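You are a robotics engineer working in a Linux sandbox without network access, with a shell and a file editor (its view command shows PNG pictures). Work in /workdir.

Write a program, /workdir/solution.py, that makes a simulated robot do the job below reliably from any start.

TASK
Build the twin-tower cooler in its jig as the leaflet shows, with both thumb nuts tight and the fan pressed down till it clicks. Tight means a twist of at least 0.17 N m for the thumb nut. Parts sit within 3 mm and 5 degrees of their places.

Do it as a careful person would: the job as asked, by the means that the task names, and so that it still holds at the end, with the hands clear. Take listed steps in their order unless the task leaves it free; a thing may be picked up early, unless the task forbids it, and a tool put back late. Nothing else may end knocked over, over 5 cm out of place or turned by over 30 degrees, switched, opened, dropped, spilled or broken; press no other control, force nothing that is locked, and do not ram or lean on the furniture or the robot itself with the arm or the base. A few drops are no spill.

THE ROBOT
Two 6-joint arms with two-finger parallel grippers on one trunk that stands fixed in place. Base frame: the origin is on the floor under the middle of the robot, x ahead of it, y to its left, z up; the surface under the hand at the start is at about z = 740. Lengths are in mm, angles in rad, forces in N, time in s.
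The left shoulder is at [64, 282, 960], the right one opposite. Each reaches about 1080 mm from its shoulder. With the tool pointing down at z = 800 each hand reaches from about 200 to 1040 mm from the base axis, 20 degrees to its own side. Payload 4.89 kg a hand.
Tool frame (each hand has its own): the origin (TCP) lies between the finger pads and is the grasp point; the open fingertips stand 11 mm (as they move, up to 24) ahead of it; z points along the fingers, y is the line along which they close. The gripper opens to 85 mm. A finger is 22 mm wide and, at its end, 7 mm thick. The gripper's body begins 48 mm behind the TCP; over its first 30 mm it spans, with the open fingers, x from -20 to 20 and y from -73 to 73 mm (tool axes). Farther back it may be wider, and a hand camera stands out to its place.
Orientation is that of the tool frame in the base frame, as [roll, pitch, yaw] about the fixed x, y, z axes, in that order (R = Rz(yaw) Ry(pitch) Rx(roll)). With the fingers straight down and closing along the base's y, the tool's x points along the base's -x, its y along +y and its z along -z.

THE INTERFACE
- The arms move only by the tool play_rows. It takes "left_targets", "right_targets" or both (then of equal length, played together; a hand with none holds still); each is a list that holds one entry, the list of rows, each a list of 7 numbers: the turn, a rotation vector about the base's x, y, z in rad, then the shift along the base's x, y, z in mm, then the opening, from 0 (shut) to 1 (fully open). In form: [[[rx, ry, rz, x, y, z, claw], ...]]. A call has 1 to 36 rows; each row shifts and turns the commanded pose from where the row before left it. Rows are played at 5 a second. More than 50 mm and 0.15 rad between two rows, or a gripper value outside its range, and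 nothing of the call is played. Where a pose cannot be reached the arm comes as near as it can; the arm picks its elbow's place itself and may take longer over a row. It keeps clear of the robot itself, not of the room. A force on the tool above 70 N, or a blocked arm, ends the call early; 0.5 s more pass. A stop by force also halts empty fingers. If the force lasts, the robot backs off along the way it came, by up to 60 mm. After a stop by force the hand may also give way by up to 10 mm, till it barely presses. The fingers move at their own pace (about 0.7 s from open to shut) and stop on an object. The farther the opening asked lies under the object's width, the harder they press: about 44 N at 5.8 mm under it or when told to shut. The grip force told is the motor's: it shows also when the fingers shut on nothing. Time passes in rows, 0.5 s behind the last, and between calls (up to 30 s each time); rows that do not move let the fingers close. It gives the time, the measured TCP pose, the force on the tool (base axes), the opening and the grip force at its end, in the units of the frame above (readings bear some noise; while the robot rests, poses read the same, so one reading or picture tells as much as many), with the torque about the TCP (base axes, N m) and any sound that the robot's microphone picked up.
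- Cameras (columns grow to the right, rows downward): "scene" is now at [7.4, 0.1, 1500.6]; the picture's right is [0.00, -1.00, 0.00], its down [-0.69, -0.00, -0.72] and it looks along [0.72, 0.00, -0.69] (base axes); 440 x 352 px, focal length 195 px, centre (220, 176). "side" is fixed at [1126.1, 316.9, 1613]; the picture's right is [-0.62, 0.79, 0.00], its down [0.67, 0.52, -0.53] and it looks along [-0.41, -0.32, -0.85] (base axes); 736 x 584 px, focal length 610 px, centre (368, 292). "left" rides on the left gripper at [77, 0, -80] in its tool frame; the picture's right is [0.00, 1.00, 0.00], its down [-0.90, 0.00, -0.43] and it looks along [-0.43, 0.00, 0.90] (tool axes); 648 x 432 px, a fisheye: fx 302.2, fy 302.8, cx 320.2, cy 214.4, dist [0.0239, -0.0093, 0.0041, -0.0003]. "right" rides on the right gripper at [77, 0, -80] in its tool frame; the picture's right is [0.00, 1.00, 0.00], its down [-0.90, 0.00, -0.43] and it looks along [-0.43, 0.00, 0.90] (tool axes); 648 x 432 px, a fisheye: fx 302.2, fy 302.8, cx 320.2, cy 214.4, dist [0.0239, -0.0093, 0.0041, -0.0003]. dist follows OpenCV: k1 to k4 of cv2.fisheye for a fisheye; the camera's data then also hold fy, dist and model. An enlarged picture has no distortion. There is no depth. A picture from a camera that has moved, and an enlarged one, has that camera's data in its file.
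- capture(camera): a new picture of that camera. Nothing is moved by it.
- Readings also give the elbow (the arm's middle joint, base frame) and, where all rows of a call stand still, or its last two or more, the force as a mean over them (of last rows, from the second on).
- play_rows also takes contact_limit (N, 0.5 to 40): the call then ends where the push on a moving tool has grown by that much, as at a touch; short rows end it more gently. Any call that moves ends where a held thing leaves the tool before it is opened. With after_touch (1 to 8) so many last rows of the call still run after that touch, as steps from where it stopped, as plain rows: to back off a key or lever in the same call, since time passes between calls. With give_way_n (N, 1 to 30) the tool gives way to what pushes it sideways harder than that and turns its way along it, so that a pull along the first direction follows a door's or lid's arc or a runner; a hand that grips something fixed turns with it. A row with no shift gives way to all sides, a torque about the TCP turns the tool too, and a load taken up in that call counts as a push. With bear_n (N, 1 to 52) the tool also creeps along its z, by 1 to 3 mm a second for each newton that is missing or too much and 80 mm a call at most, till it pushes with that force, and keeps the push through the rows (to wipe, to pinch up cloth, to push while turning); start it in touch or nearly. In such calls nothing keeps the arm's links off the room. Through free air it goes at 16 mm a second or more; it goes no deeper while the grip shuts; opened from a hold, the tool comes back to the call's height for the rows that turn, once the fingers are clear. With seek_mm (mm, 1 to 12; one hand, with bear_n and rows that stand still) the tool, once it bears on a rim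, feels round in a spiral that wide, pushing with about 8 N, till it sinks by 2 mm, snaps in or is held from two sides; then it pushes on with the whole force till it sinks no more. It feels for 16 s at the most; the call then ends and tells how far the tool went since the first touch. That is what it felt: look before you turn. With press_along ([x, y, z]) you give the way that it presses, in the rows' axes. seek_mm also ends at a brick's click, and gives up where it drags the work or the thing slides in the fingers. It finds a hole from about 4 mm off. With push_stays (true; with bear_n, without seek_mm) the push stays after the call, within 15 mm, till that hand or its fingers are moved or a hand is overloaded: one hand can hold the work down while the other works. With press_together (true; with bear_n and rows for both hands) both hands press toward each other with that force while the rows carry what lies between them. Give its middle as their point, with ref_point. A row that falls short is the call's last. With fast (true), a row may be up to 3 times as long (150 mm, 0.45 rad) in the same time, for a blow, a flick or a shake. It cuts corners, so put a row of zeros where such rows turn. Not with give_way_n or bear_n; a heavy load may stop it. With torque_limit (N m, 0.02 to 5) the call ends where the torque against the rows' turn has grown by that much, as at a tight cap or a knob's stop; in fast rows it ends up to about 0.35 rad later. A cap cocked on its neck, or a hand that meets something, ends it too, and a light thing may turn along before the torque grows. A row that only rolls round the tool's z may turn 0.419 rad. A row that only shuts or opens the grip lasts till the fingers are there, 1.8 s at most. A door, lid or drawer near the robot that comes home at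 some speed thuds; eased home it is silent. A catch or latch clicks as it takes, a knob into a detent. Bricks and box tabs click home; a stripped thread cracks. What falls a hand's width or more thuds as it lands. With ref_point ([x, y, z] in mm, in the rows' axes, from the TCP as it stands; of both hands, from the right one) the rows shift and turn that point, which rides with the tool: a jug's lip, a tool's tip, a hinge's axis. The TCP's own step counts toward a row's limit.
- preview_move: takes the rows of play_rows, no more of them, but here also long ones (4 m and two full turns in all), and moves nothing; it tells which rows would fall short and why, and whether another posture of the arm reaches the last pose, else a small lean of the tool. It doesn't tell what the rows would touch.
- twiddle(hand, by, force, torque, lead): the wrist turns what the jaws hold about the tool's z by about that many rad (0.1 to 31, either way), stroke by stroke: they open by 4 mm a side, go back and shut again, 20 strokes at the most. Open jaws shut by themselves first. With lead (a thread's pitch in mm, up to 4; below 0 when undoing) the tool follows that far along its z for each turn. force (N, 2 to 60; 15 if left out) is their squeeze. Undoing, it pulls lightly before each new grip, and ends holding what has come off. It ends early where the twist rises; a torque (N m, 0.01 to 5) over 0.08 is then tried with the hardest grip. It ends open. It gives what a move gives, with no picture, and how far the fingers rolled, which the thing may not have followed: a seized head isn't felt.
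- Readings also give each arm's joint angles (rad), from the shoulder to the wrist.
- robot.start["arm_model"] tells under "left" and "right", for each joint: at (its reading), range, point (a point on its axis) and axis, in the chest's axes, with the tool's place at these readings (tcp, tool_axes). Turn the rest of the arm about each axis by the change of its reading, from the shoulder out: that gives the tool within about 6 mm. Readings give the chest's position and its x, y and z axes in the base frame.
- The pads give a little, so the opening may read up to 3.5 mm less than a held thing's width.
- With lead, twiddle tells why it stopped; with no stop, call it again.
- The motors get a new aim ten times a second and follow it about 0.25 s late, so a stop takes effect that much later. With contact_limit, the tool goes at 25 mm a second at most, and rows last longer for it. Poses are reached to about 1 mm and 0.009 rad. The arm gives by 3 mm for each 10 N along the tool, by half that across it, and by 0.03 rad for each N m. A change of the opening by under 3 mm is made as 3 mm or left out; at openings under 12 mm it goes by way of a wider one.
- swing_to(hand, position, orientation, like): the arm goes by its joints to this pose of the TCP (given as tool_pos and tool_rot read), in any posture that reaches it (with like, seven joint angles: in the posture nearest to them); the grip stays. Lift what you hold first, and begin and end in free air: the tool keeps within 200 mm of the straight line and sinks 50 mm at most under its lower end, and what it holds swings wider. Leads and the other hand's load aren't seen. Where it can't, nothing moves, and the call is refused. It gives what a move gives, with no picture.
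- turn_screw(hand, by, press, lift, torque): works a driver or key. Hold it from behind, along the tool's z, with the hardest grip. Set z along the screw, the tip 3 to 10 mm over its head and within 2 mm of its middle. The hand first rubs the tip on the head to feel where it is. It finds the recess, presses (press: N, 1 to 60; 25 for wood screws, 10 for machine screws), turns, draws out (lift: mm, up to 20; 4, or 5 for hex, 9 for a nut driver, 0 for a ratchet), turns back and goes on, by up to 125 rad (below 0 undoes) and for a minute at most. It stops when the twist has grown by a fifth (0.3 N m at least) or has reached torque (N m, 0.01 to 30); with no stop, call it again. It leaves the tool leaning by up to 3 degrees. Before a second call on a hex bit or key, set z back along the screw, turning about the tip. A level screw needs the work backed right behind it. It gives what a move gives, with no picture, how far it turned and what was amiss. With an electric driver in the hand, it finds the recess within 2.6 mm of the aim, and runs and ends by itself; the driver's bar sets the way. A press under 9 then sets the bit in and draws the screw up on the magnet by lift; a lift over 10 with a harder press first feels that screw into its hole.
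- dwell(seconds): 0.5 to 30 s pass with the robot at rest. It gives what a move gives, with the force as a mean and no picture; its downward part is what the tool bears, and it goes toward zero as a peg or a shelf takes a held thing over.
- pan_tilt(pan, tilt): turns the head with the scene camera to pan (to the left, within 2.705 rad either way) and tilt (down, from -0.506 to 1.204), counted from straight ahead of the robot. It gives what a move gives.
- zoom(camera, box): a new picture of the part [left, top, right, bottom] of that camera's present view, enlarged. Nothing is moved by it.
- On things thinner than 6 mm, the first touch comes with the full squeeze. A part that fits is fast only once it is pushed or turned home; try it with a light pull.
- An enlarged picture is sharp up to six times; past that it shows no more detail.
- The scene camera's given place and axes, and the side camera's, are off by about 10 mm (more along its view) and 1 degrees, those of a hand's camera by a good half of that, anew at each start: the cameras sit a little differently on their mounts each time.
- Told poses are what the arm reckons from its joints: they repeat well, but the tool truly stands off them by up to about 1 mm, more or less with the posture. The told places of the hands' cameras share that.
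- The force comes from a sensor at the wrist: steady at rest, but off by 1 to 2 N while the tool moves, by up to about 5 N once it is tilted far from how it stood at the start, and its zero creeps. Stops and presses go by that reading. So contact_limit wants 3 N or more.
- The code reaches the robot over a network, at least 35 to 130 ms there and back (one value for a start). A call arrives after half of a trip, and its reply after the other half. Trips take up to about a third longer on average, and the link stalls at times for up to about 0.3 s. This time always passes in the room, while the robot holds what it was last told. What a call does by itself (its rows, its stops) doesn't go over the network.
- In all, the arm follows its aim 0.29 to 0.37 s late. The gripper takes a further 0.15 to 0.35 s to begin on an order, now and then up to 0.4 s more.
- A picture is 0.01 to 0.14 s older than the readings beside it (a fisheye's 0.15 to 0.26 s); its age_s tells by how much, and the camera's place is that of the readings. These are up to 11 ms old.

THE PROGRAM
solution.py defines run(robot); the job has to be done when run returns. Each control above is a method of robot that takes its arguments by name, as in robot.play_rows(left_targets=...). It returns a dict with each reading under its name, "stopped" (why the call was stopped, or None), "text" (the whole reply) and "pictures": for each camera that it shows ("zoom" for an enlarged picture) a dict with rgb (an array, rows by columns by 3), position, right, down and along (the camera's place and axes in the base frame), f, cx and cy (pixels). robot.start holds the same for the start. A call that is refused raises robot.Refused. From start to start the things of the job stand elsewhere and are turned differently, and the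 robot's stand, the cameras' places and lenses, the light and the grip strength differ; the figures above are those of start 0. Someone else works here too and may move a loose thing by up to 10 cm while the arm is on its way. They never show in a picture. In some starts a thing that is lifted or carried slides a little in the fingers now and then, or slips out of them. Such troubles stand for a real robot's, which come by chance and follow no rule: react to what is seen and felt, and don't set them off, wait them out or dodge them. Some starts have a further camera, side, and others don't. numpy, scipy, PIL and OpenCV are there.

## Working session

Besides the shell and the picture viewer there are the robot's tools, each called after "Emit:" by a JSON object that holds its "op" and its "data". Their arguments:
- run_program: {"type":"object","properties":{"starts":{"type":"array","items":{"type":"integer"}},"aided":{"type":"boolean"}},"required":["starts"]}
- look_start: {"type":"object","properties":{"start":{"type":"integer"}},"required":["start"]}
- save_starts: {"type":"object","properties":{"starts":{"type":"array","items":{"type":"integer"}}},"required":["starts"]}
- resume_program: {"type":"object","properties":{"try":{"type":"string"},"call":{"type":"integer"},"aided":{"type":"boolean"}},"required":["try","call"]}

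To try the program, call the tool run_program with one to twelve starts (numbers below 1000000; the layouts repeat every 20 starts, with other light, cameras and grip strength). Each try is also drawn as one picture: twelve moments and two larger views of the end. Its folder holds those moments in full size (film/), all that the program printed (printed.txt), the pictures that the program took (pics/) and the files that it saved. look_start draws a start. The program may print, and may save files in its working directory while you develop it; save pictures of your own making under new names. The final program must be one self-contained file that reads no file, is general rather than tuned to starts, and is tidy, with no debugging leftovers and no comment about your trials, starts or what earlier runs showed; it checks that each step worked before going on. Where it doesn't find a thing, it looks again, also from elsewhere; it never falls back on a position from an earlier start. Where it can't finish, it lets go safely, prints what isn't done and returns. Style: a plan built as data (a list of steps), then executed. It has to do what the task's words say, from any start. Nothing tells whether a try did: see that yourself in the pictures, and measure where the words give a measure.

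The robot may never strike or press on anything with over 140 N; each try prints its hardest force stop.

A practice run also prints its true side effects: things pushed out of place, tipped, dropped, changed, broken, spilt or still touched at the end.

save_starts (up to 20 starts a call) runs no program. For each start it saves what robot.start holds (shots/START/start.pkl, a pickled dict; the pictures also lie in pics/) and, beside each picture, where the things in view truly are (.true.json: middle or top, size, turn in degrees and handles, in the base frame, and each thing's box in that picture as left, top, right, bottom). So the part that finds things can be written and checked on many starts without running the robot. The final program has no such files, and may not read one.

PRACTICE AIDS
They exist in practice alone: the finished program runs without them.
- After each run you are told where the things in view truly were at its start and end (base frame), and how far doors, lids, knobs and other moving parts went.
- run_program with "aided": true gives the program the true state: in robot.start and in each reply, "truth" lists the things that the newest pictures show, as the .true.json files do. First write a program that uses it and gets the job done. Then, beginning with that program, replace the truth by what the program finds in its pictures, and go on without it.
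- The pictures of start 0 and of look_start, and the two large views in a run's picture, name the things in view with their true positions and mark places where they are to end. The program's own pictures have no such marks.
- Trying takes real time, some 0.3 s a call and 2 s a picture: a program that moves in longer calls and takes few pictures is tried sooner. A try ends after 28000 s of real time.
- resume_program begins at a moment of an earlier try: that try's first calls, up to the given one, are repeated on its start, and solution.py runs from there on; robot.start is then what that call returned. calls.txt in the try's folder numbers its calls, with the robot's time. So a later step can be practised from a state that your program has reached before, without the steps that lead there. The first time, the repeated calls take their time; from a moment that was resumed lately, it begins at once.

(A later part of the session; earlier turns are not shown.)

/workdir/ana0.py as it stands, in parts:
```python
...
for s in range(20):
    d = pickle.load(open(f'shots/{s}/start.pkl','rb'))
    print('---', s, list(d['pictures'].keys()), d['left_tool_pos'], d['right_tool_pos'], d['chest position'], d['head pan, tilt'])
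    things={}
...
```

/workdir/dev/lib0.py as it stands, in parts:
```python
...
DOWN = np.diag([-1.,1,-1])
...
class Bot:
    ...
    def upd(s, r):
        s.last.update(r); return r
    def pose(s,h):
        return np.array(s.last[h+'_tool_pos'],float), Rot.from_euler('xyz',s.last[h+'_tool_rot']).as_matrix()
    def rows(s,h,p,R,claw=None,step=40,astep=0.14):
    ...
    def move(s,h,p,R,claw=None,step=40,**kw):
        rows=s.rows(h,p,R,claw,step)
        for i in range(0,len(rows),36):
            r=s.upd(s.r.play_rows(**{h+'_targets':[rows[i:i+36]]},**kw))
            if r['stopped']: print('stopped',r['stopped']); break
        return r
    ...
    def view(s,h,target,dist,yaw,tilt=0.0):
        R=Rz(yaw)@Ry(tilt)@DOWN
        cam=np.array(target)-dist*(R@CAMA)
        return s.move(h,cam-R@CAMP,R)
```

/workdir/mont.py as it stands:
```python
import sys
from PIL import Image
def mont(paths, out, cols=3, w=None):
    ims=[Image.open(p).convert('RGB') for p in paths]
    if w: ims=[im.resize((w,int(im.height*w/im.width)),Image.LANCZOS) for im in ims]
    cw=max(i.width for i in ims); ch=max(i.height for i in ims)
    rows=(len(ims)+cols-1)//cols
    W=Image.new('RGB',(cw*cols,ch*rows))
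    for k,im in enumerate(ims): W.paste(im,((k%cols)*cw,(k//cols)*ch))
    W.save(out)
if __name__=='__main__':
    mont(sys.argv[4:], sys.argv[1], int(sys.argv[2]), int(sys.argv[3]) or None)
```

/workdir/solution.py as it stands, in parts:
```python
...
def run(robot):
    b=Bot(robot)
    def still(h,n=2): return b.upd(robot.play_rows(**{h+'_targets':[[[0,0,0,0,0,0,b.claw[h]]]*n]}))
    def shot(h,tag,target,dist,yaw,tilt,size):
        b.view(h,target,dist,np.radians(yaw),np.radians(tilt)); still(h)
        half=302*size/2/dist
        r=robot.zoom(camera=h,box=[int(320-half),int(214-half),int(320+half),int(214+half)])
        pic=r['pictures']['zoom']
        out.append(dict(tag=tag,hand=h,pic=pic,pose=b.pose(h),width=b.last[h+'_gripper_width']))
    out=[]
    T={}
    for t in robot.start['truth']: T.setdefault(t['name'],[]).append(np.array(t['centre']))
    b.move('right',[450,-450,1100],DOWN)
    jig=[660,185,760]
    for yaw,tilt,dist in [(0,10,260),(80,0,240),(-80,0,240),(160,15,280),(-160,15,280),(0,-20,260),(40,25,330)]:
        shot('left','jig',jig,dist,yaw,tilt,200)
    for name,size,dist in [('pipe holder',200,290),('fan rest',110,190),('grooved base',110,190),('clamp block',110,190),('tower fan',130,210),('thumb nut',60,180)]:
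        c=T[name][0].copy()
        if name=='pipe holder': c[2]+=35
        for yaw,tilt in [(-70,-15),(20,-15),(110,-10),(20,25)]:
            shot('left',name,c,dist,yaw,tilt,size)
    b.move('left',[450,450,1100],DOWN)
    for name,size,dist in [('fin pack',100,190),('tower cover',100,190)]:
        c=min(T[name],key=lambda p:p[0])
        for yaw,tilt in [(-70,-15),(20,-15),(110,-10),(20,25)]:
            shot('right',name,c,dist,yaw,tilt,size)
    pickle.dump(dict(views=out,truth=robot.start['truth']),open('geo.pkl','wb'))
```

View /workdir/shots/19/pics/000_left.png

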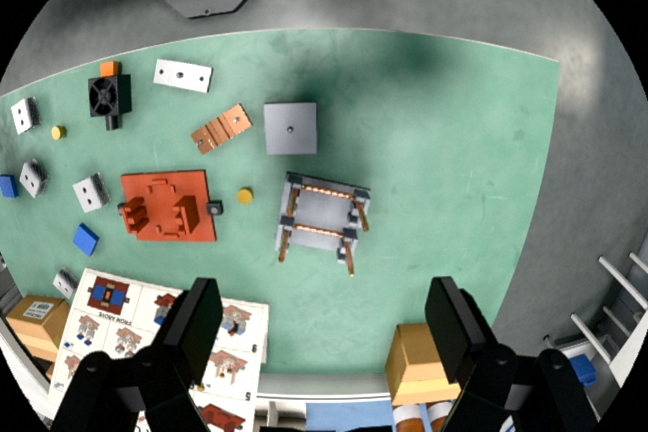

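```bash
cd /workdir && sed -i "s/jig=\[660,185,760\]/jig=[650,165,760]/; s/110,190)/110,245)/g; s/130,210)/130,230)/; s/60,180)/75,225)/; s/c=T\[name\]\[0\].copy()/c=min(T[name],key=lambda p:p[0]).copy()/; s/b.move('right',\[450,-450,1100\],DOWN)/b.move('right',[400,-520,1100],DOWN)/" solution.py && grep -n "245\|min(" solution.py
```

```text
51:    for name,size,dist in [('pipe holder',200,290),('fan rest',110,245),('grooved base',110,245),('clamp block',110,245),('tower fan',130,230),('thumb nut',75,225)]:
52:        c=min(T[name],key=lambda p:p[0]).copy()
58:        c=min(T[name],key=lambda p:p[0])
```

Emit:
{"op": "run_program", "data": {"starts": [19], "aided": true}}

```text
start 19: the program ran to its end; ended at 177 s after 119 calls; force stops 0; side effects: none; picture: runs/006_start19/film.png
truly, at the start (base frame, mm): grooved base middle [558.0, 263.0, 754.0], turned 27.0 degrees; clamp block middle [473.0, 210.0, 750.0], turned 163.0 degrees; u-shaped heat pipe middle [653.0, 415.0, 801.0], turned -103.0 degrees; u-shaped heat pipe middle [717.0, 400.0, 801.0], turned -103.0 degrees; fin pack middle [644.0, -3.0, 755.0], turned 102.0 degrees; fin pack middle [605.0, -168.0, 755.0], turned -48.0 degrees; fin pack middle [479.0, -146.0, 755.0], turned -82.0 degrees; fin pack middle [865.0, -195.0, 755.0], turned 131.0 degrees; tower cover middle [748.0, -71.0, 747.0], turned 46.0 degrees; tower cover middle [617.0, -298.0, 747.0], turned -6.0 degrees; thumb nut middle [656.0, 293.0, 751.0], turned 39.0 degrees; thumb nut middle [526.0, -55.0, 751.0], turned -25.0 degrees; tower fan middle [485.0, 86.0, 759.0], turned 175.0 degrees; fan rest middle [560.0, 365.0, 753.0], turned -90.0 degrees; pipe holder middle [696.0, 405.0, 760.0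], turned -103.0 degrees
truly, at the end (base frame, mm): grooved base middle [558.0, 263.0, 754.0], turned 27.0 degrees; clamp block middle [473.0, 210.0, 750.0], turned 163.0 degrees; u-shaped heat pipe middle [653.0, 415.0, 801.0], turned -103.0 degrees; u-shaped heat pipe middle [717.0, 400.0, 801.0], turned -103.0 degrees; fin pack middle [644.0, -3.0, 755.0], turned 102.0 degrees; fin pack middle [605.0, -168.0, 755.0], turned -48.0 degrees; fin pack middle [479.0, -146.0, 755.0], turned -82.0 degrees; fin pack middle [865.0, -195.0, 755.0], turned 131.0 degrees; tower cover middle [748.0, -71.0, 747.0], turned 46.0 degrees; tower cover middle [617.0, -298.0, 747.0], turned -6.0 degrees; thumb nut middle [656.0, 293.0, 751.0], turned 39.0 degrees; thumb nut middle [526.0, -55.0, 751.0], turned -25.0 degrees; tower fan middle [485.0, 86.0, 759.0], turned 175.0 degrees; fin carton middle [1015.0, -350.0, 795.0], turned -85.0 degrees; fan rest middle [560.0, 365.0, 753.0], turned -90.0 degrees; pipe holder middle [696.0, 405.0, 760.0], turned -103.0 degrees
```

```bash
cd /workdir && ls runs/006_start19; cat runs/006_start19/printed.txt; python3 mont.py m.png 4 480 $(ls runs/006_start19/pics/*_zoom.png | head -11);  python3 mont.py m2.png 7 280 $(ls runs/006_start19/pics/*_zoom.png | tail -28)
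```

```text
calls.txt
film
film.png
geo.pkl
pics
printed.txt
solution.py
```

View /workdir/m.png

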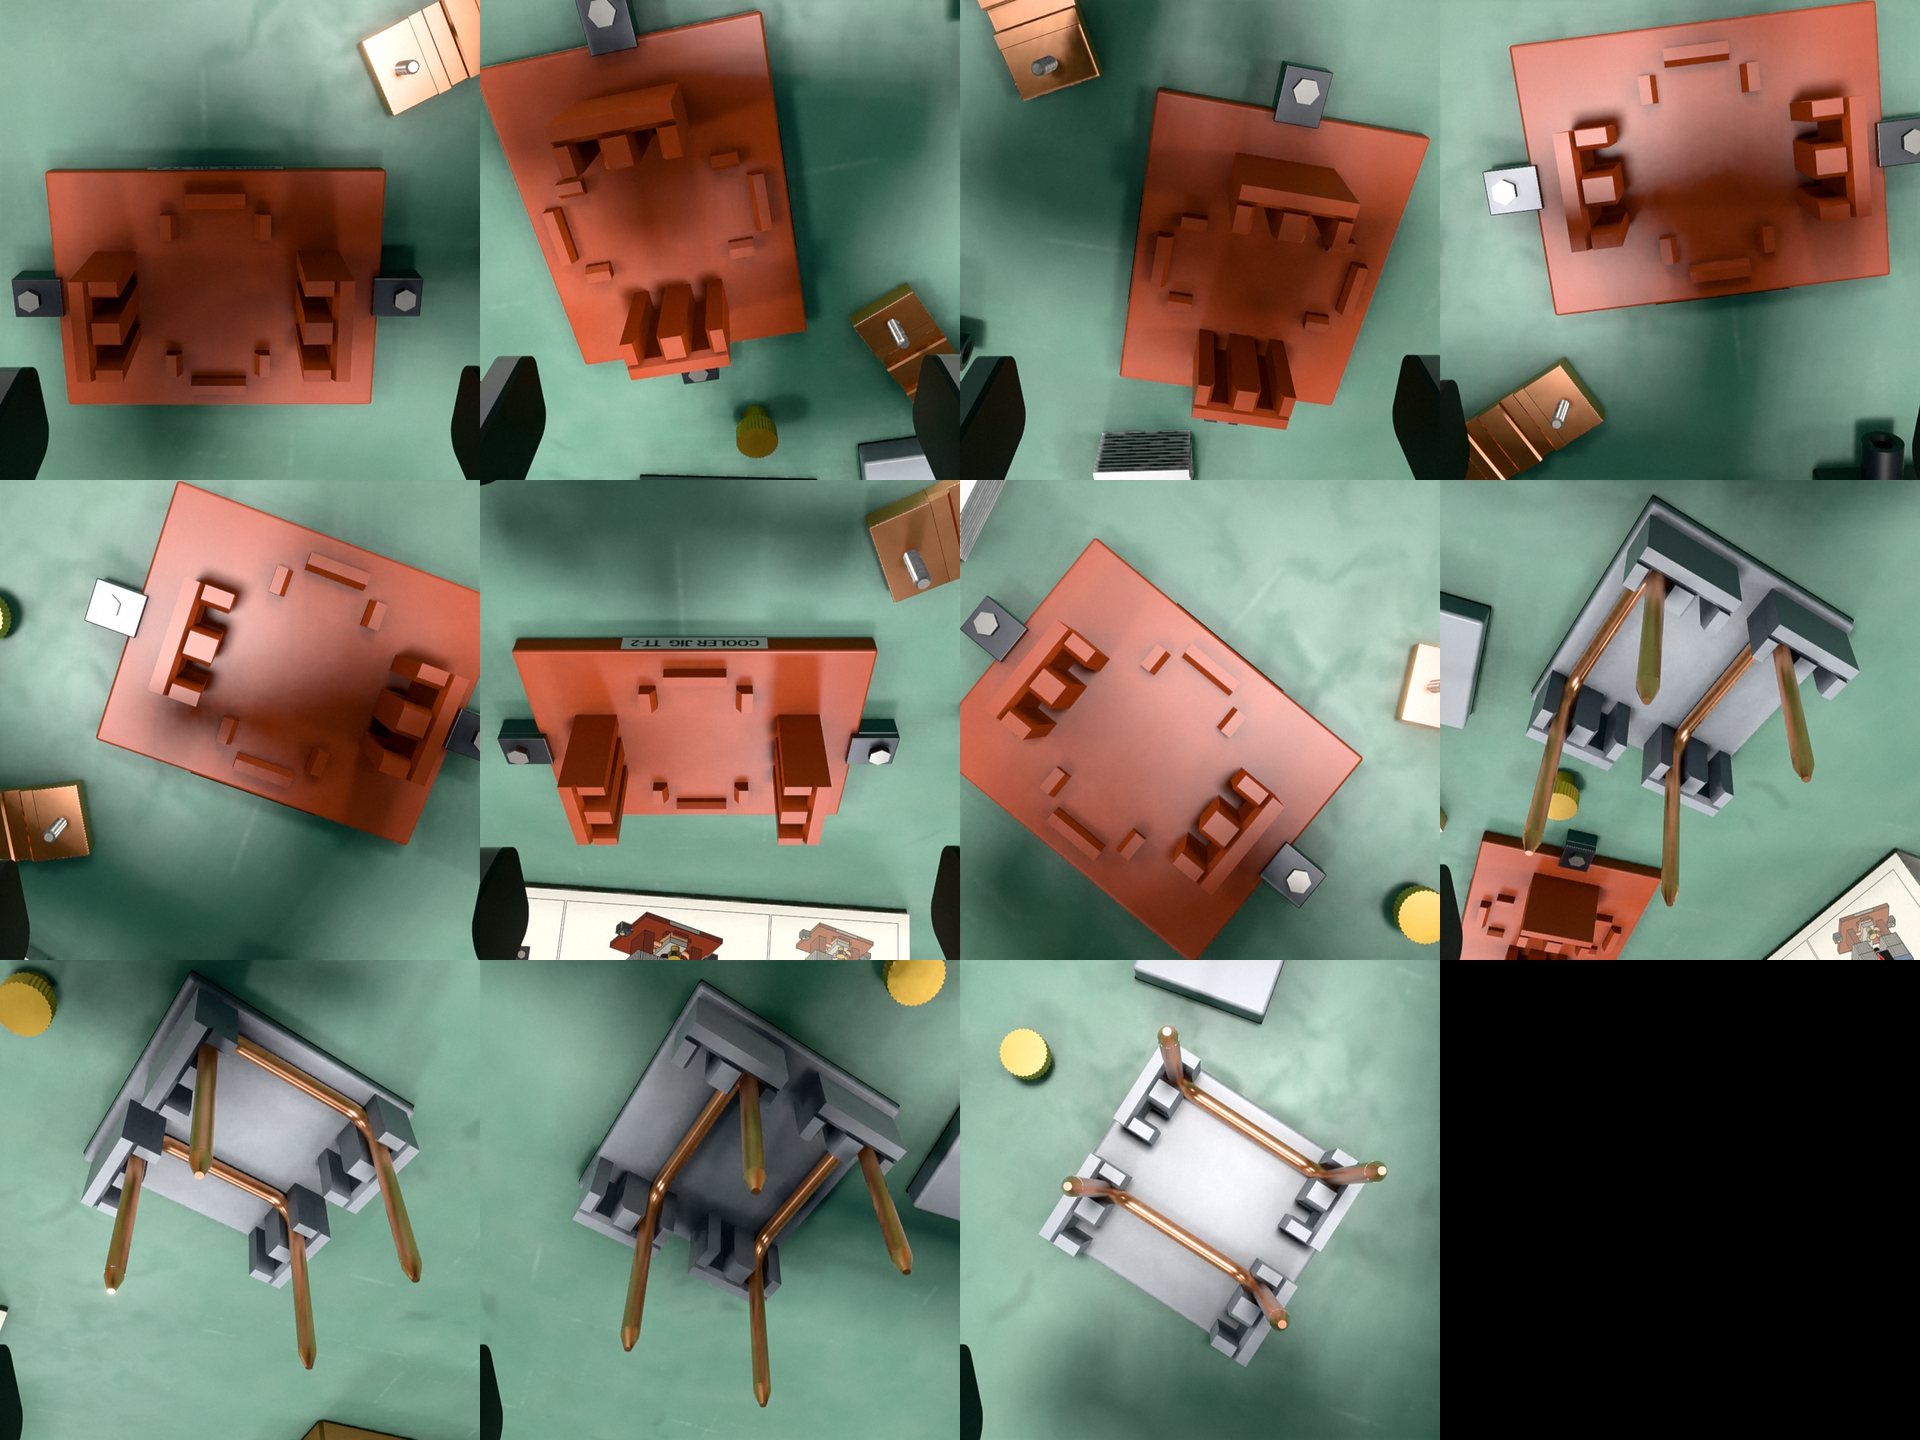

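View /workdir/m2.png

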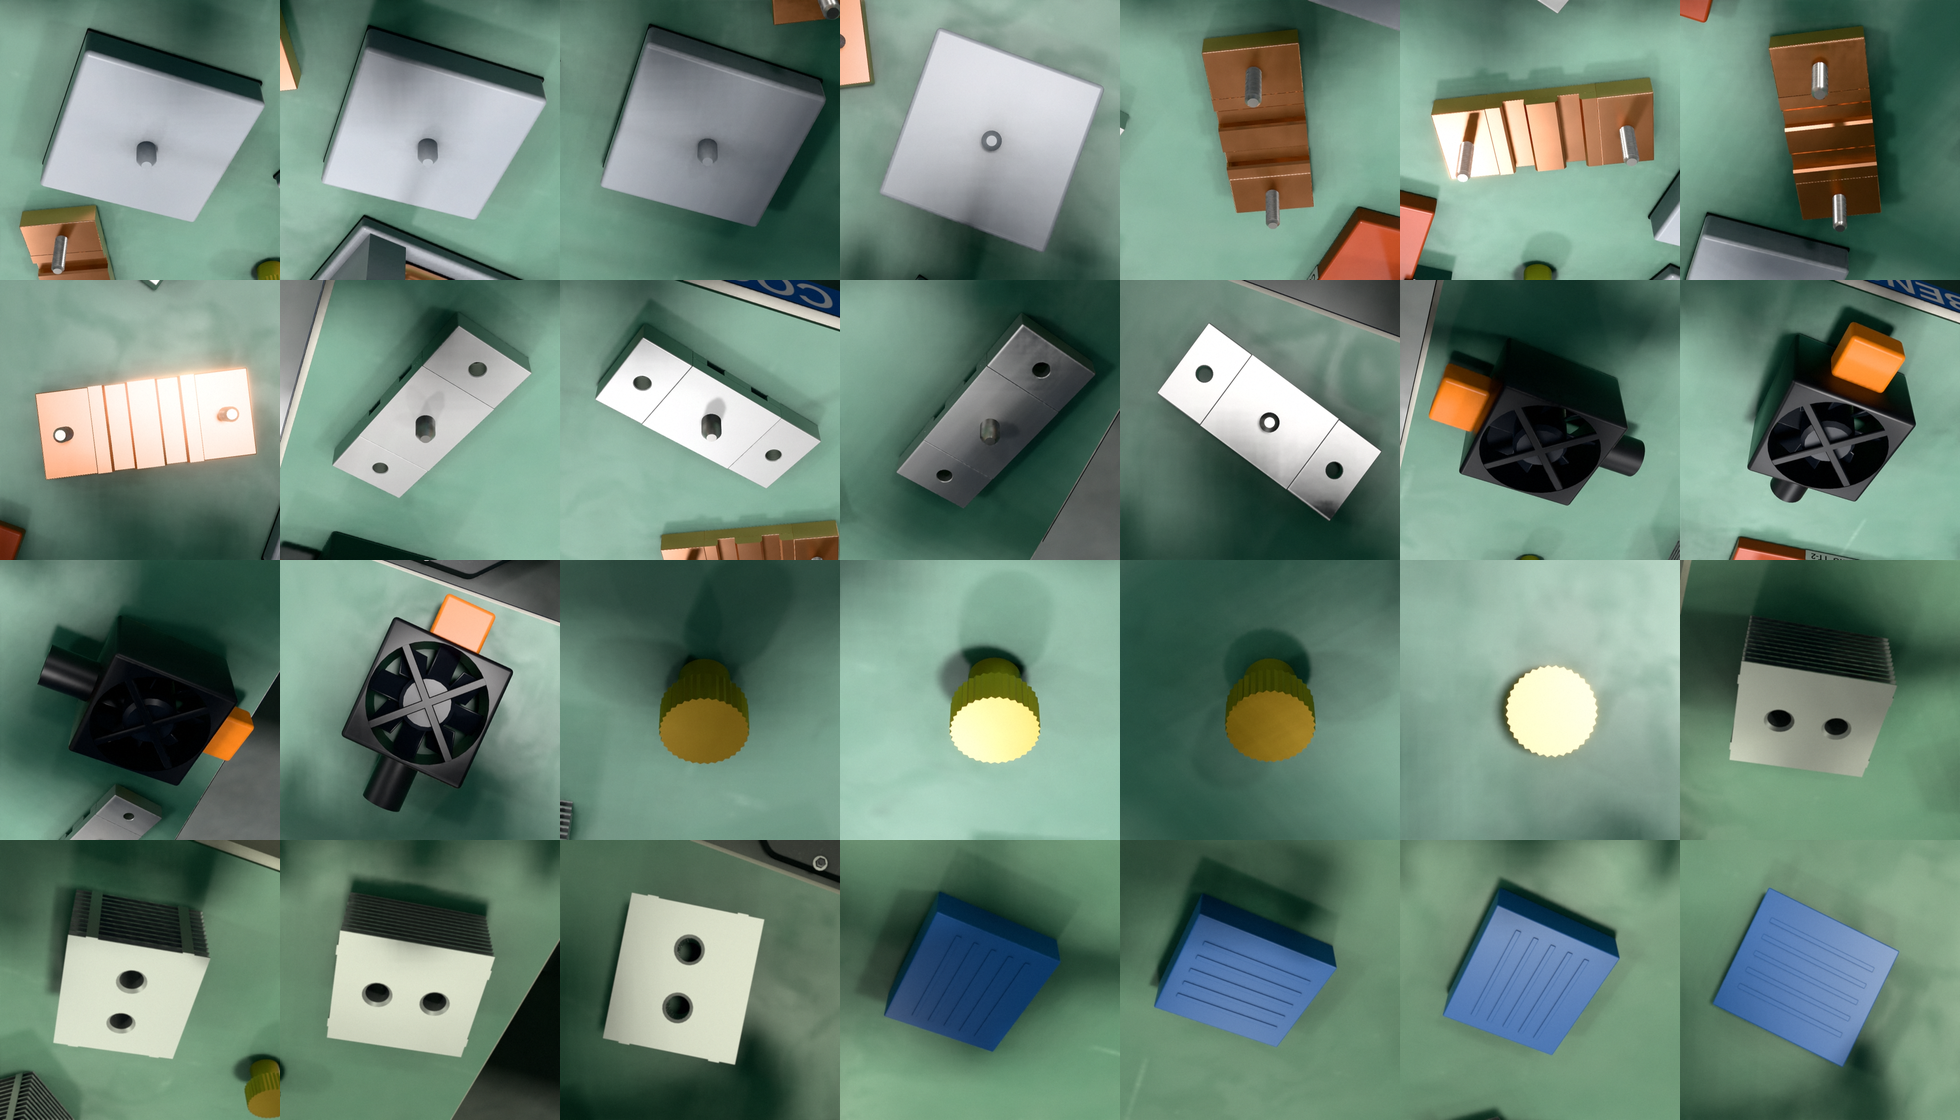

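```bash
cd /workdir && cat > dev/a1.py <<'EOF'
import pickle, numpy as np, cv2
from scipy.spatial.transform import Rotation as Rot
np.set_printoptions(precision=3,suppress=True,linewidth=160)
for s in range(0,20,3):
    d=pickle.load(open(f'shots/{s}/start.pkl','rb'))
    for h in ('left','right'):
        p=d['pictures'][h]; R=Rot.from_euler('xyz',d[h+'_tool_rot']).as_matrix()
        print(s,h,R.T@(p['position']-np.array(d[h+'_tool_pos'])),R.T@p['along'],p['f'],p['fy'],p['cx'],p['cy'],p['dist'],p['rgb'].shape)
G=pickle.load(open('runs/006_start19/geo.pkl','rb'))
def rect(pic,c,yaw,z,half,res):
    g=np.arange(-half,half,res); X,Y=np.meshgrid(g,-g)
    ca,sa=np.cos(yaw),np.sin(yaw)
    P=np.stack([c[0]+ca*X-sa*Y,c[1]+sa*X+ca*Y,0*X+z],-1)-pic['position']
    Z=P@pic['along']
    return cv2.remap(pic['rgb'],(pic['cx']+pic['f']*(P@pic['right'])/Z).astype('f4'),(pic['cy']+pic['f']*(P@pic['down'])/Z).astype('f4'),cv2.INTER_LINEAR)
def grid(im,half,res):
    im=im.copy()
    for t in range(-int(half//10)*10,int(half),10):
        k=int(round((t+half)/res))
        im[k,::4]=(255,255,0); im[::4,k]=(255,255,0)
        cv2.putText(im,str(t),(k-8,10),0,0.35,(255,255,255),1); cv2.putText(im,str(-t),(0,k+4),0,0.35,(255,255,255),1)
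    return im
V=G['views']
a=grid(rect(V[6]['pic'],(660,165),-np.pi/2,752,100,0.22),100,0.22)
b=grid(rect(V[10]['pic'],(696,405),np.radians(-103),780,100,0.22),100,0.22)
cv2.imwrite('m.png',np.hstack([a,b])[:,:,::-1])
EOF
python3 dev/a1.py
```

```text
0 left [ 77.4    -0.021 -80.4  ] [-0.43  -0.001  0.903] 302.2 302.8 320.2 214.4 [ 0.024 -0.009  0.004 -0.   ] (432, 648, 3)
0 right [ 78.      0.284 -79.9  ] [-0.431  0.001  0.903] 302.2 302.8 320.2 214.4 [ 0.024 -0.009  0.004 -0.   ] (432, 648, 3)
3 left [ 77.6    -0.284 -79.9  ] [-0.43  -0.002  0.903] 302.2 302.8 320.2 214.4 [ 0.024 -0.009  0.004 -0.   ] (432, 648, 3)
3 right [ 78.      0.601 -79.9  ] [-0.429 -0.001  0.903] 302.2 302.8 320.2 214.4 [ 0.024 -0.009  0.004 -0.   ] (432, 648, 3)
6 left [ 77.3    -0.421 -80.   ] [-0.431 -0.002  0.902] 302.2 302.8 320.2 214.4 [ 0.024 -0.009  0.004 -0.   ] (432, 648, 3)
6 right [ 78.     -0.001 -80.   ] [-0.431 -0.001  0.902] 302.2 302.8 320.2 214.4 [ 0.024 -0.009  0.004 -0.   ] (432, 648, 3)
9 left [ 76.6    -0.194 -80.2  ] [-0.429 -0.     0.903] 302.2 302.8 320.2 214.4 [ 0.024 -0.009  0.004 -0.   ] (432, 648, 3)
9 right [ 77.7    -0.679 -79.9  ] [-0.43   0.001  0.903] 302.2 302.8 320.2 214.4 [ 0.024 -0.009  0.004 -0.   ] (432, 648, 3)
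12 left [ 77.3    -0.096 -80.1  ] [-0.431  0.002  0.903] 302.2 302.8 320.2 214.4 [ 0.024 -0.009  0.004 -0.   ] (432, 648, 3)
12 right [ 77.801   0.887 -80.1  ] [-0.43   0.     0.903] 302.2 302.8 320.2 214.4 [ 0.024 -0.009  0.004 -0.   ] (432, 648, 3)
15 left [ 76.8    -0.216 -80.2  ] [-0.43   0.002  0.903] 302.2 302.8 320.2 214.4 [ 0.024 -0.009  0.004 -0.   ] (432, 648, 3)
15 right [ 77.042  -0.75  -79.656] [-0.43   0.002  0.903] 302.2 302.8 320.2 214.4 [ 0.024 -0.009  0.004 -0.   ] (432, 648, 3)
18 left [ 76.7     0.093 -80.2  ] [-0.43  -0.002  0.903] 302.2 302.8 320.2 214.4 [ 0.024 -0.009  0.004 -0.   ] (432, 648, 3)
18 right [ 76.1    -0.798 -79.9  ] [-0.43  -0.001  0.903] 302.2 302.8 320.2 214.4 [ 0.024 -0.009  0.004 -0.   ] (432, 648, 3)
```

View /workdir/m.png

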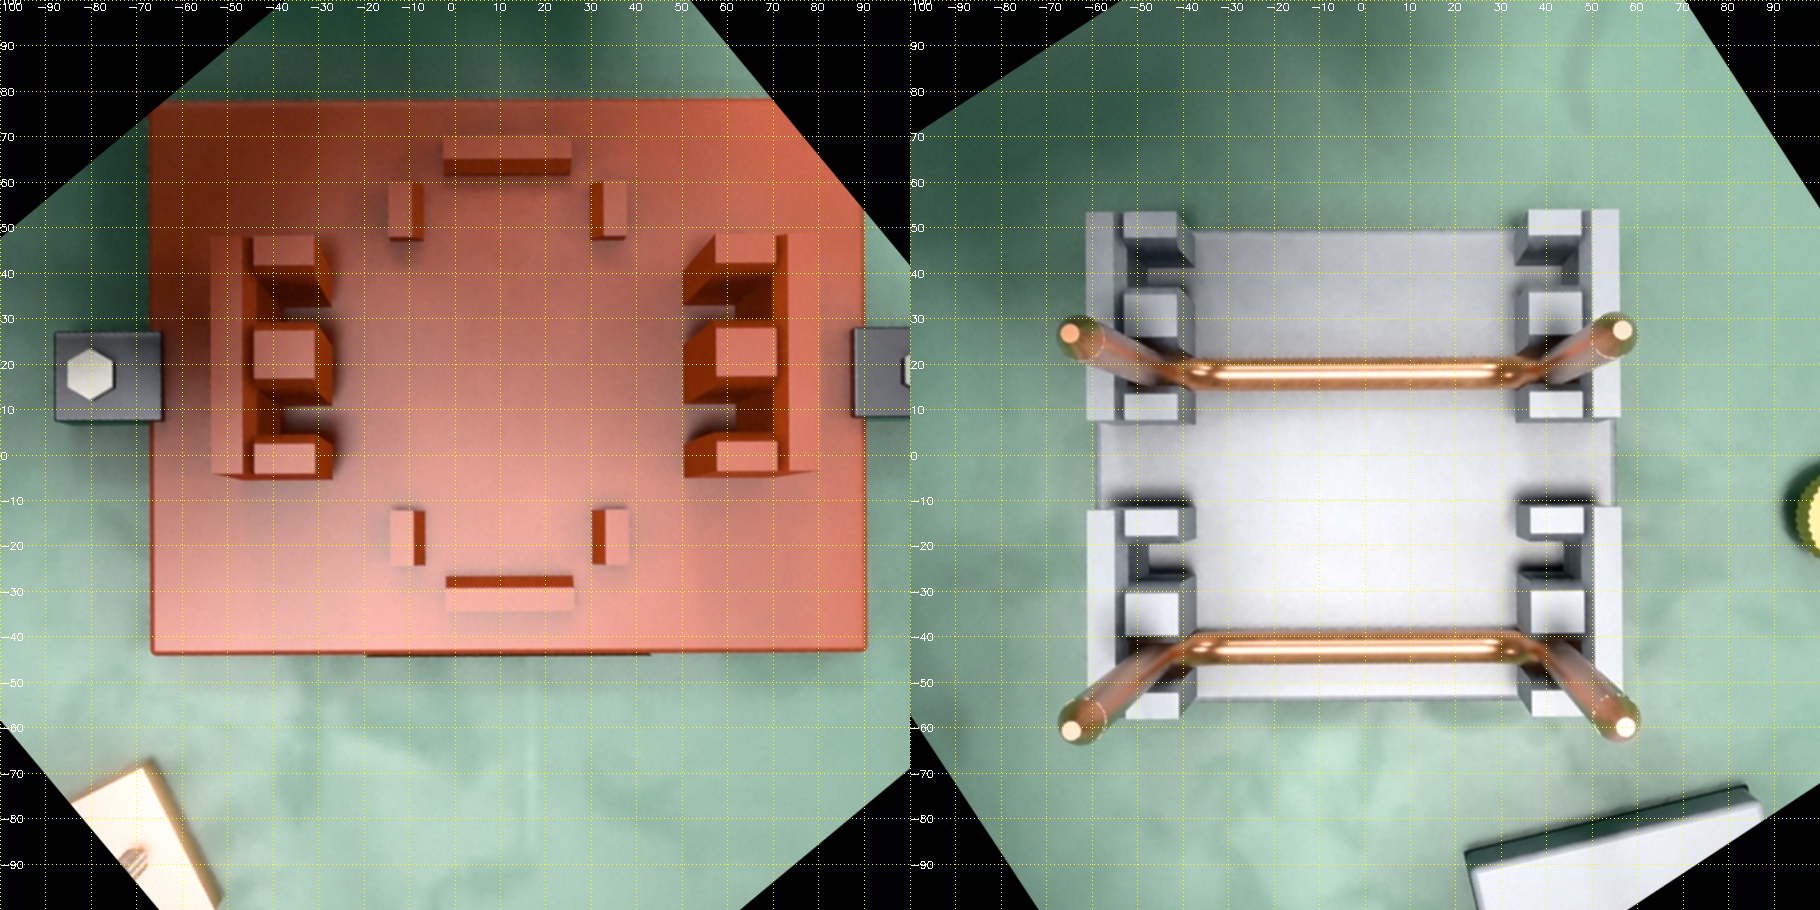

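```bash
cd /workdir && cat dev/lib0.py > solution.py; cat >> solution.py <<'EOF'
import cv2
def run(robot):
    b=Bot(robot)
    np.set_printoptions(precision=2,suppress=True,linewidth=160)
    def still(h,n=2): return b.upd(robot.play_rows(**{h+'_targets':[[[0,0,0,0,0,0,b.claw[h]]]*n]}))
    b.move('right',[400,-520,1100],DOWN)
    b.view('left',[473,210,750],200,0,np.radians(25.5)); still('left')
    ref=None; cmd=np.zeros(3)
    steps=[(0,0,0)]*2+[(.25,0,0)]*7+[(0,-.25,0)]*7+[(10,10,0),(-10,-10,0),(-10,0,0),(10,0,0),(0,0,20),(0,0,-20),(0,0,0),(3,0,0),(-2.7,0,0),(3,0,0),(-2.7,0,0),(0,3,0),(0,-2.7,0),(0,3,0),(0,-2.7,0)]
    for d in steps:
        b.upd(robot.play_rows(left_targets=[[[0,0,0,*d,1]]+[[0,0,0,0,0,0,1]]*3])); cmd+=d
        if np.abs(d).max()>=3 and np.abs(cmd-[1.75,-1.75,0]).max()>2: continue
        pic=robot.zoom(camera='left',box=[240,134,400,294])['pictures']['zoom']
        g=cv2.cvtColor(pic['rgb'],cv2.COLOR_RGB2GRAY).astype('f4')
        p,R=b.pose('left')
        if ref is None: ref=g,p,pic['position'],pic['along']
        W=np.eye(2,3,dtype='f4'); W[:,2]=cv2.phaseCorrelate(ref[0],g)[0]
        _,W=cv2.findTransformECC(ref[0],g,W,cv2.MOTION_EUCLIDEAN)
        s=(W@[324,324,1]-324)*200/pic['f']
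        print('cmd',cmd,'tool',p-ref[1],'cam',pic['position']-ref[2],'camhit',(pic['position']-ref[2]+200*(pic['along']-ref[3]))[:2],'seen',-s[::-1])
EOF
```

```text
(no output)
```

Emit:
{"op": "run_program", "data": {"starts": [19], "aided": true}}

```text
start 19: the program ran to its end; ended at 56 s after 58 calls; force stops 0; side effects: none; picture: runs/007_start19/film.png
truly, at the start (base frame, mm): grooved base middle [558.0, 263.0, 754.0], turned 27.0 degrees; clamp block middle [473.0, 210.0, 750.0], turned 163.0 degrees; u-shaped heat pipe middle [653.0, 415.0, 801.0], turned -103.0 degrees; u-shaped heat pipe middle [717.0, 400.0, 801.0], turned -103.0 degrees; fin pack middle [644.0, -3.0, 755.0], turned 102.0 degrees; fin pack middle [605.0, -168.0, 755.0], turned -48.0 degrees; fin pack middle [479.0, -146.0, 755.0], turned -82.0 degrees; fin pack middle [865.0, -195.0, 755.0], turned 131.0 degrees; tower cover middle [748.0, -71.0, 747.0], turned 46.0 degrees; tower cover middle [617.0, -298.0, 747.0], turned -6.0 degrees; thumb nut middle [656.0, 293.0, 751.0], turned 39.0 degrees; thumb nut middle [526.0, -55.0, 751.0], turned -25.0 degrees; tower fan middle [485.0, 86.0, 759.0], turned 175.0 degrees; fan rest middle [560.0, 365.0, 753.0], turned -90.0 degrees; pipe holder middle [696.0, 405.0, 760.0], turned -103.0 degrees
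truly, at the end (base frame, mm): grooved base middle [558.0, 263.0, 754.0], turned 27.0 degrees; clamp block middle [473.0, 210.0, 750.0], turned 163.0 degrees; u-shaped heat pipe middle [653.0, 415.0, 801.0], turned -103.0 degrees; u-shaped heat pipe middle [717.0, 400.0, 801.0], turned -103.0 degrees; fin pack middle [644.0, -3.0, 755.0], turned 102.0 degrees; fin pack middle [605.0, -168.0, 755.0], turned -48.0 degrees; fin pack middle [479.0, -146.0, 755.0], turned -82.0 degrees; fin pack middle [865.0, -195.0, 755.0], turned 131.0 degrees; tower cover middle [748.0, -71.0, 747.0], turned 46.0 degrees; tower cover middle [617.0, -298.0, 747.0], turned -6.0 degrees; thumb nut middle [656.0, 293.0, 751.0], turned 39.0 degrees; thumb nut middle [526.0, -55.0, 751.0], turned -25.0 degrees; tower fan middle [485.0, 86.0, 759.0], turned 175.0 degrees; fan rest middle [560.0, 365.0, 753.0], turned -90.0 degrees; pipe holder middle [696.0, 405.0, 760.0], turned -103.0 degrees; cooler leaflet middle [946.0, 84.0, 873.0], turned -99.0 degrees
cmd [0. 0. 0.] tool [0. 0. 0.] cam [0. 0. 0.] camhit [0. 0.] seen [-0. -0.]
cmd [0. 0. 0.] tool [0. 0. 0.] cam [0. 0. 0.] camhit [0. 0.] seen [-0. -0.]
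cmd [0.25 0.   0.  ] tool [0. 0. 0.] cam [0.  0.  0.1] camhit [0. 0.] seen [ 0.02 -0.  ]
cmd [0.5 0.  0. ] tool [0.9 0.  0.1] cam [ 0.9 -0.2  0.1] camhit [ 0.92 -0.18] seen [0.97 0.07]
cmd [0.75 0.   0.  ] tool [0.9 0.  0.1] cam [ 0.9 -0.2  0.2] camhit [ 0.92 -0.18] seen [0.98 0.06]
cmd [1. 0. 0.] tool [0.9 0.  0.1] cam [ 0.9 -0.2  0.2] camhit [ 0.92 -0.18] seen [0.97 0.07]
cmd [1.25 0.   0.  ] tool [0.9 0.  0.1] cam [ 0.9 -0.2  0.2] camhit [ 0.92 -0.18] seen [0.99 0.07]
cmd [1.5 0.  0. ] tool [0.9 0.  0.1] cam [ 0.9 -0.2  0.2] camhit [ 0.92 -0.18] seen [0.97 0.07]
cmd [1.75 0.   0.  ] tool [2.1 0.1 0.1] cam [2.  0.1 0. ] camhit [2.04 0.18] seen [1.93 0.16]
cmd [ 1.75 -0.25  0.  ] tool [2.1 0.1 0.1] cam [2.  0.1 0. ] camhit [2.04 0.18] seen [1.95 0.17]
cmd [ 1.75 -0.5   0.  ] tool [2.1 0.1 0.1] cam [2.  0.1 0. ] camhit [2.04 0.18] seen [1.95 0.15]
cmd [ 1.75 -0.75  0.  ] tool [ 2.  -0.8  0.1] cam [ 2.1 -1.   0.3] camhit [ 2.08 -1.02] seen [ 2.04 -0.84]
cmd [ 1.75 -1.    0.  ] tool [ 2.1 -0.8  0.1] cam [ 2.1 -1.   0.3] camhit [ 2.1  -1.02] seen [ 2.05 -0.83]
cmd [ 1.75 -1.25  0.  ] tool [ 2.1 -0.8  0.1] cam [ 2.1 -1.   0.3] camhit [ 2.1  -1.02] seen [ 2.06 -0.84]
cmd [ 1.75 -1.5   0.  ] tool [ 2.1 -0.8  0.1] cam [ 2.1 -1.   0.3] camhit [ 2.1  -1.02] seen [ 2.06 -0.84]
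cmd [ 1.75 -1.75  0.  ] tool [ 2.1 -0.8  0.1] cam [ 2.1 -1.   0.3] camhit [ 2.1  -1.02] seen [ 2.06 -0.83]
cmd [ 1.75 -1.75  0.  ] tool [ 1.6 -1.7  0.3] cam [ 1.8 -1.8  0.3] camhit [ 1.82 -1.84] seen [ 1.68 -1.68]
cmd [ 1.75 -1.75  0.  ] tool [ 1.7 -1.4  0.2] cam [ 1.9 -1.7  0.1] camhit [ 1.9  -1.72] seen [ 1.79 -1.53]
cmd [ 1.75 -1.75  0.  ] tool [ 1.8 -1.7  0. ] cam [ 1.9 -1.8  0. ] camhit [ 1.9  -1.82] seen [ 1.79 -1.59]
cmd [ 1.75 -1.75  0.  ] tool [ 1.8 -1.7  0.1] cam [ 1.9 -1.8  0. ] camhit [ 1.9  -1.82] seen [ 1.79 -1.59]
cmd [ 2.05 -1.75  0.  ] tool [ 1.9 -1.6  0. ] cam [ 2.  -1.7  0.1] camhit [ 2.   -1.72] seen [ 1.88 -1.53]
cmd [ 2.35 -1.75  0.  ] tool [ 2.7 -1.5  0. ] cam [ 2.8 -1.7  0.1] camhit [ 2.8  -1.74] seen [ 2.7  -1.44]
cmd [ 2.35 -1.45  0.  ] tool [ 2.7 -0.4  0. ] cam [ 2.7 -0.5  0.2] camhit [ 2.7  -0.48] seen [ 2.58 -0.49]
cmd [ 2.35 -1.15  0.  ] tool [ 2.5 -0.9  0.2] cam [ 2.7 -0.7  0.3] camhit [ 2.72 -0.68] seen [ 2.6  -0.76]
```

```bash
cd /workdir && cat runs/007_start19/printed.txt; python3 - <<'EOF'
import pickle, numpy as np
np.set_printoptions(precision=3,suppress=True,linewidth=160)
G=pickle.load(open('runs/006_start19/geo.pkl','rb'))
for v in G['views'][::3]:
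    p,R=v['pose']; pic=v['pic']
    print(v['hand'],R.T@(pic['position']-p), 1000*(R.T@pic['along']), 1000*(R.T@pic['right']))
EOF
```

```text
cmd [0. 0. 0.] tool [0. 0. 0.] cam [0. 0. 0.] camhit [0. 0.] seen [-0. -0.]
cmd [0. 0. 0.] tool [0. 0. 0.] cam [0. 0. 0.] camhit [0. 0.] seen [-0. -0.]
cmd [0.25 0.   0.  ] tool [0. 0. 0.] cam [0.  0.  0.1] camhit [0. 0.] seen [ 0.02 -0.  ]
cmd [0.5 0.  0. ] tool [0.9 0.  0.1] cam [ 0.9 -0.2  0.1] camhit [ 0.92 -0.18] seen [0.97 0.07]
cmd [0.75 0.   0.  ] tool [0.9 0.  0.1] cam [ 0.9 -0.2  0.2] camhit [ 0.92 -0.18] seen [0.98 0.06]
cmd [1. 0. 0.] tool [0.9 0.  0.1] cam [ 0.9 -0.2  0.2] camhit [ 0.92 -0.18] seen [0.97 0.07]
cmd [1.25 0.   0.  ] tool [0.9 0.  0.1] cam [ 0.9 -0.2  0.2] camhit [ 0.92 -0.18] seen [0.99 0.07]
cmd [1.5 0.  0. ] tool [0.9 0.  0.1] cam [ 0.9 -0.2  0.2] camhit [ 0.92 -0.18] seen [0.97 0.07]
cmd [1.75 0.   0.  ] tool [2.1 0.1 0.1] cam [2.  0.1 0. ] camhit [2.04 0.18] seen [1.93 0.16]
cmd [ 1.75 -0.25  0.  ] tool [2.1 0.1 0.1] cam [2.  0.1 0. ] camhit [2.04 0.18] seen [1.95 0.17]
cmd [ 1.75 -0.5   0.  ] tool [2.1 0.1 0.1] cam [2.  0.1 0. ] camhit [2.04 0.18] seen [1.95 0.15]
cmd [ 1.75 -0.75  0.  ] tool [ 2.  -0.8  0.1] cam [ 2.1 -1.   0.3] camhit [ 2.08 -1.02] seen [ 2.04 -0.84]
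cmd [ 1.75 -1.    0.  ] tool [ 2.1 -0.8  0.1] cam [ 2.1 -1.   0.3] camhit [ 2.1  -1.02] seen [ 2.05 -0.83]
cmd [ 1.75 -1.25  0.  ] tool [ 2.1 -0.8  0.1] cam [ 2.1 -1.   0.3] camhit [ 2.1  -1.02] seen [ 2.06 -0.84]
cmd [ 1.75 -1.5   0.  ] tool [ 2.1 -0.8  0.1] cam [ 2.1 -1.   0.3] camhit [ 2.1  -1.02] seen [ 2.06 -0.84]
cmd [ 1.75 -1.75  0.  ] tool [ 2.1 -0.8  0.1] cam [ 2.1 -1.   0.3] camhit [ 2.1  -1.02] seen [ 2.06 -0.83]
cmd [ 1.75 -1.75  0.  ] tool [ 1.6 -1.7  0.3] cam [ 1.8 -1.8  0.3] camhit [ 1.82 -1.84] seen [ 1.68 -1.68]
cmd [ 1.75 -1.75  0.  ] tool [ 1.7 -1.4  0.2] cam [ 1.9 -1.7  0.1] camhit [ 1.9  -1.72] seen [ 1.79 -1.53]
cmd [ 1.75 -1.75  0.  ] tool [ 1.8 -1.7  0. ] cam [ 1.9 -1.8  0. ] camhit [ 1.9  -1.82] seen [ 1.79 -1.59]
cmd [ 1.75 -1.75  0.  ] tool [ 1.8 -1.7  0.1] cam [ 1.9 -1.8  0. ] camhit [ 1.9  -1.82] seen [ 1.79 -1.59]
cmd [ 2.05 -1.75  0.  ] tool [ 1.9 -1.6  0. ] cam [ 2.  -1.7  0.1] camhit [ 2.   -1.72] seen [ 1.88 -1.53]
cmd [ 2.35 -1.75  0.  ] tool [ 2.7 -1.5  0. ] cam [ 2.8 -1.7  0.1] camhit [ 2.8  -1.74] seen [ 2.7  -1.44]
cmd [ 2.35 -1.45  0.  ] tool [ 2.7 -0.4  0. ] cam [ 2.7 -0.5  0.2] camhit [ 2.7  -0.48] seen [ 2.58 -0.49]
cmd [ 2.35 -1.15  0.  ] tool [ 2.5 -0.9  0.2] cam [ 2.7 -0.7  0.3] camhit [ 2.72 -0.68] seen [ 2.6  -0.76]
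left [ 77.454   0.211 -80.203] [-430.001    1.118  902.892] [  -1.028 1000.      -1.743]
left [ 76.337  -0.007 -80.227] [-431.221   -0.821  902.242] [  -0.493 1000.081    0.624]
left [ 76.923   0.557 -80.001] [-430.204   -0.208  902.78 ] [  0.25  999.949   0.496]
left [ 77.001   0.322 -80.052] [-431.602   -0.887  902.074] [ -0.948 999.964   0.548]
left [ 77.21    0.183 -80.453] [-430.538    0.981  902.516] [ -0.521 999.955  -1.304]
left [ 76.931  -0.314 -80.265] [-429.146   -1.305  903.176] [  -1.081 1000.087    0.883]
left [ 77.277   0.253 -79.753] [-430.858    1.702  902.454] [  -0.045 1000.003   -1.962]
left [ 76.352   0.153 -79.961] [-430.796    0.291  902.482] [   0.086 1000.049   -0.229]
left [ 76.675   0.259 -80.28 ] [-429.101    1.696  903.267] [ -0.187 999.965  -1.993]
left [ 77.194  -0.392 -80.138] [-430.205   -0.659  902.741] [  -0.059 1000.012    0.803]
left [ 77.32    0.423 -80.095] [-430.061    1.35   902.814] [  -0.539 1000.014   -1.645]
right [ 74.367   0.001 -76.835] [-430.707   -1.146  902.503] [  -1.944 1000.082    0.302]
right [ 75.076   1.243 -76.746] [-429.597    0.128  902.992] [ -1.325 999.968  -0.814]
```

```bash
cd /workdir && python3 - <<'EOF'
import pickle, numpy as np
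from scipy.spatial.transform import Rotation as Rot
np.set_printoptions(precision=2,suppress=True,linewidth=160)
G=pickle.load(open('runs/006_start19/geo.pkl','rb'))
for h in ('left','right'):
    A=[];B=[]
    for v in G['views']:
        if v['hand']!=h: continue
        p,R=v['pose']; pic=v['pic']
        A.append(np.hstack([R,np.eye(3)])); B.append(pic['position']-p)
    A=np.vstack(A);B=np.hstack(B); x=np.linalg.lstsq(A,B,rcond=None)[0]; print(h,x,(A@x-B).std())
for s in range(20):
    d=pickle.load(open(f'shots/{s}/start.pkl','rb'))
    o=[]
    for h in ('left','right'):
        p=d['pictures'][h]; R=Rot.from_euler('xyz',d[h+'_tool_rot']).as_matrix()
        o+=[R.T@(p['position']-np.array(d[h+'_tool_pos'])),(R.T@p['along'])[0].round(3),p['f'],p['rgb'].shape[:2]]
    print(s,*o, d['pictures']['scene']['f'])
EOF
```

```text
left [ 76.9   -0.02 -79.81  -0.4    0.15   0.36] 0.16777548560754027
right [ 75.33   0.08 -76.73  -0.18   1.08   0.03] 0.14116120933267817
0 [ 77.4   -0.02 -80.4 ] -0.43 302.2 (432, 648) [ 78.     0.28 -79.9 ] -0.431 302.2 (432, 648) 194.8
1 [ 77.2    0.39 -80.2 ] -0.429 302.2 (432, 648) [ 76.5    1.07 -79.8 ] -0.43 302.2 (432, 648) 177.8
2 [ 76.6   -0.28 -80.1 ] -0.431 302.2 (432, 648) [ 77.4  -1.1 -79.9] -0.431 302.2 (432, 648) 196.9
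3 [ 77.6   -0.28 -79.9 ] -0.43 302.2 (432, 648) [ 78.    0.6 -79.9] -0.429 302.2 (432, 648) 188.9
4 [ 76.84  -0.29 -80.25] -0.429 302.2 (432, 648) [ 77.2   -0.91 -80.  ] -0.43 302.2 (432, 648) 213.2
5 [ 76.7    0.78 -79.9 ] -0.431 302.2 (432, 648) [ 75.74  -0.1  -80.05] -0.43 302.2 (432, 648) 210.1
6 [ 77.3   -0.42 -80.  ] -0.431 302.2 (432, 648) [ 78.  -0. -80.] -0.431 302.2 (432, 648) 221.1
7 [ 76.54  -0.29 -80.35] -0.431 302.2 (432, 648) [ 77.42  -1.18 -80.08] -0.432 302.2 (432, 648) 212.6
8 [ 76.6   -0.59 -79.9 ] -0.429 302.2 (432, 648) [ 77.86   0.22 -79.94] -0.43 302.2 (432, 648) 209.6
9 [ 76.6   -0.19 -80.2 ] -0.429 302.2 (432, 648) [ 77.7   -0.68 -79.9 ] -0.43 302.2 (432, 648) 170.9
10 [ 76.64  -0.3  -80.15] -0.43 302.2 (432, 648) [ 78.8  -0.8 -78.9] -0.431 302.2 (432, 648) 177.2
11 [ 76.8    0.12 -80.1 ] -0.43 302.2 (432, 648) [ 76.    -0.39 -80.3 ] -0.431 302.2 (432, 648) 220.4
12 [ 77.3  -0.1 -80.1] -0.431 302.2 (432, 648) [ 77.8    0.89 -80.1 ] -0.43 302.2 (432, 648) 167.7
13 [ 76.6    0.01 -79.9 ] -0.431 302.2 (432, 648) [ 76.5   -1.21 -80.  ] -0.431 302.2 (432, 648) 176.8
14 [ 76.8   0.5 -80. ] -0.431 302.2 (432, 648) [ 76.14   0.43 -79.95] -0.43 302.2 (432, 648) 221.7
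15 [ 76.8   -0.22 -80.2 ] -0.43 302.2 (432, 648) [ 77.04  -0.75 -79.66] -0.43 302.2 (432, 648) 216.9
16 [ 76.8   -0.22 -80.  ] -0.429 302.2 (432, 648) [ 77.4   -0.91 -80.1 ] -0.43 302.2 (432, 648) 227.1
17 [ 77.1    0.29 -80.3 ] -0.431 302.2 (432, 648) [ 76.4    0.98 -80.3 ] -0.43 302.2 (432, 648) 173.2
18 [ 76.7    0.09 -80.2 ] -0.43 302.2 (432, 648) [ 76.1  -0.8 -79.9] -0.43 302.2 (432, 648) 187.8
19 [ 77.76   0.38 -80.14] -0.431 302.2 (432, 648) [ 75.5    1.03 -76.9 ] -0.43 302.2 (432, 648) 198.1
```

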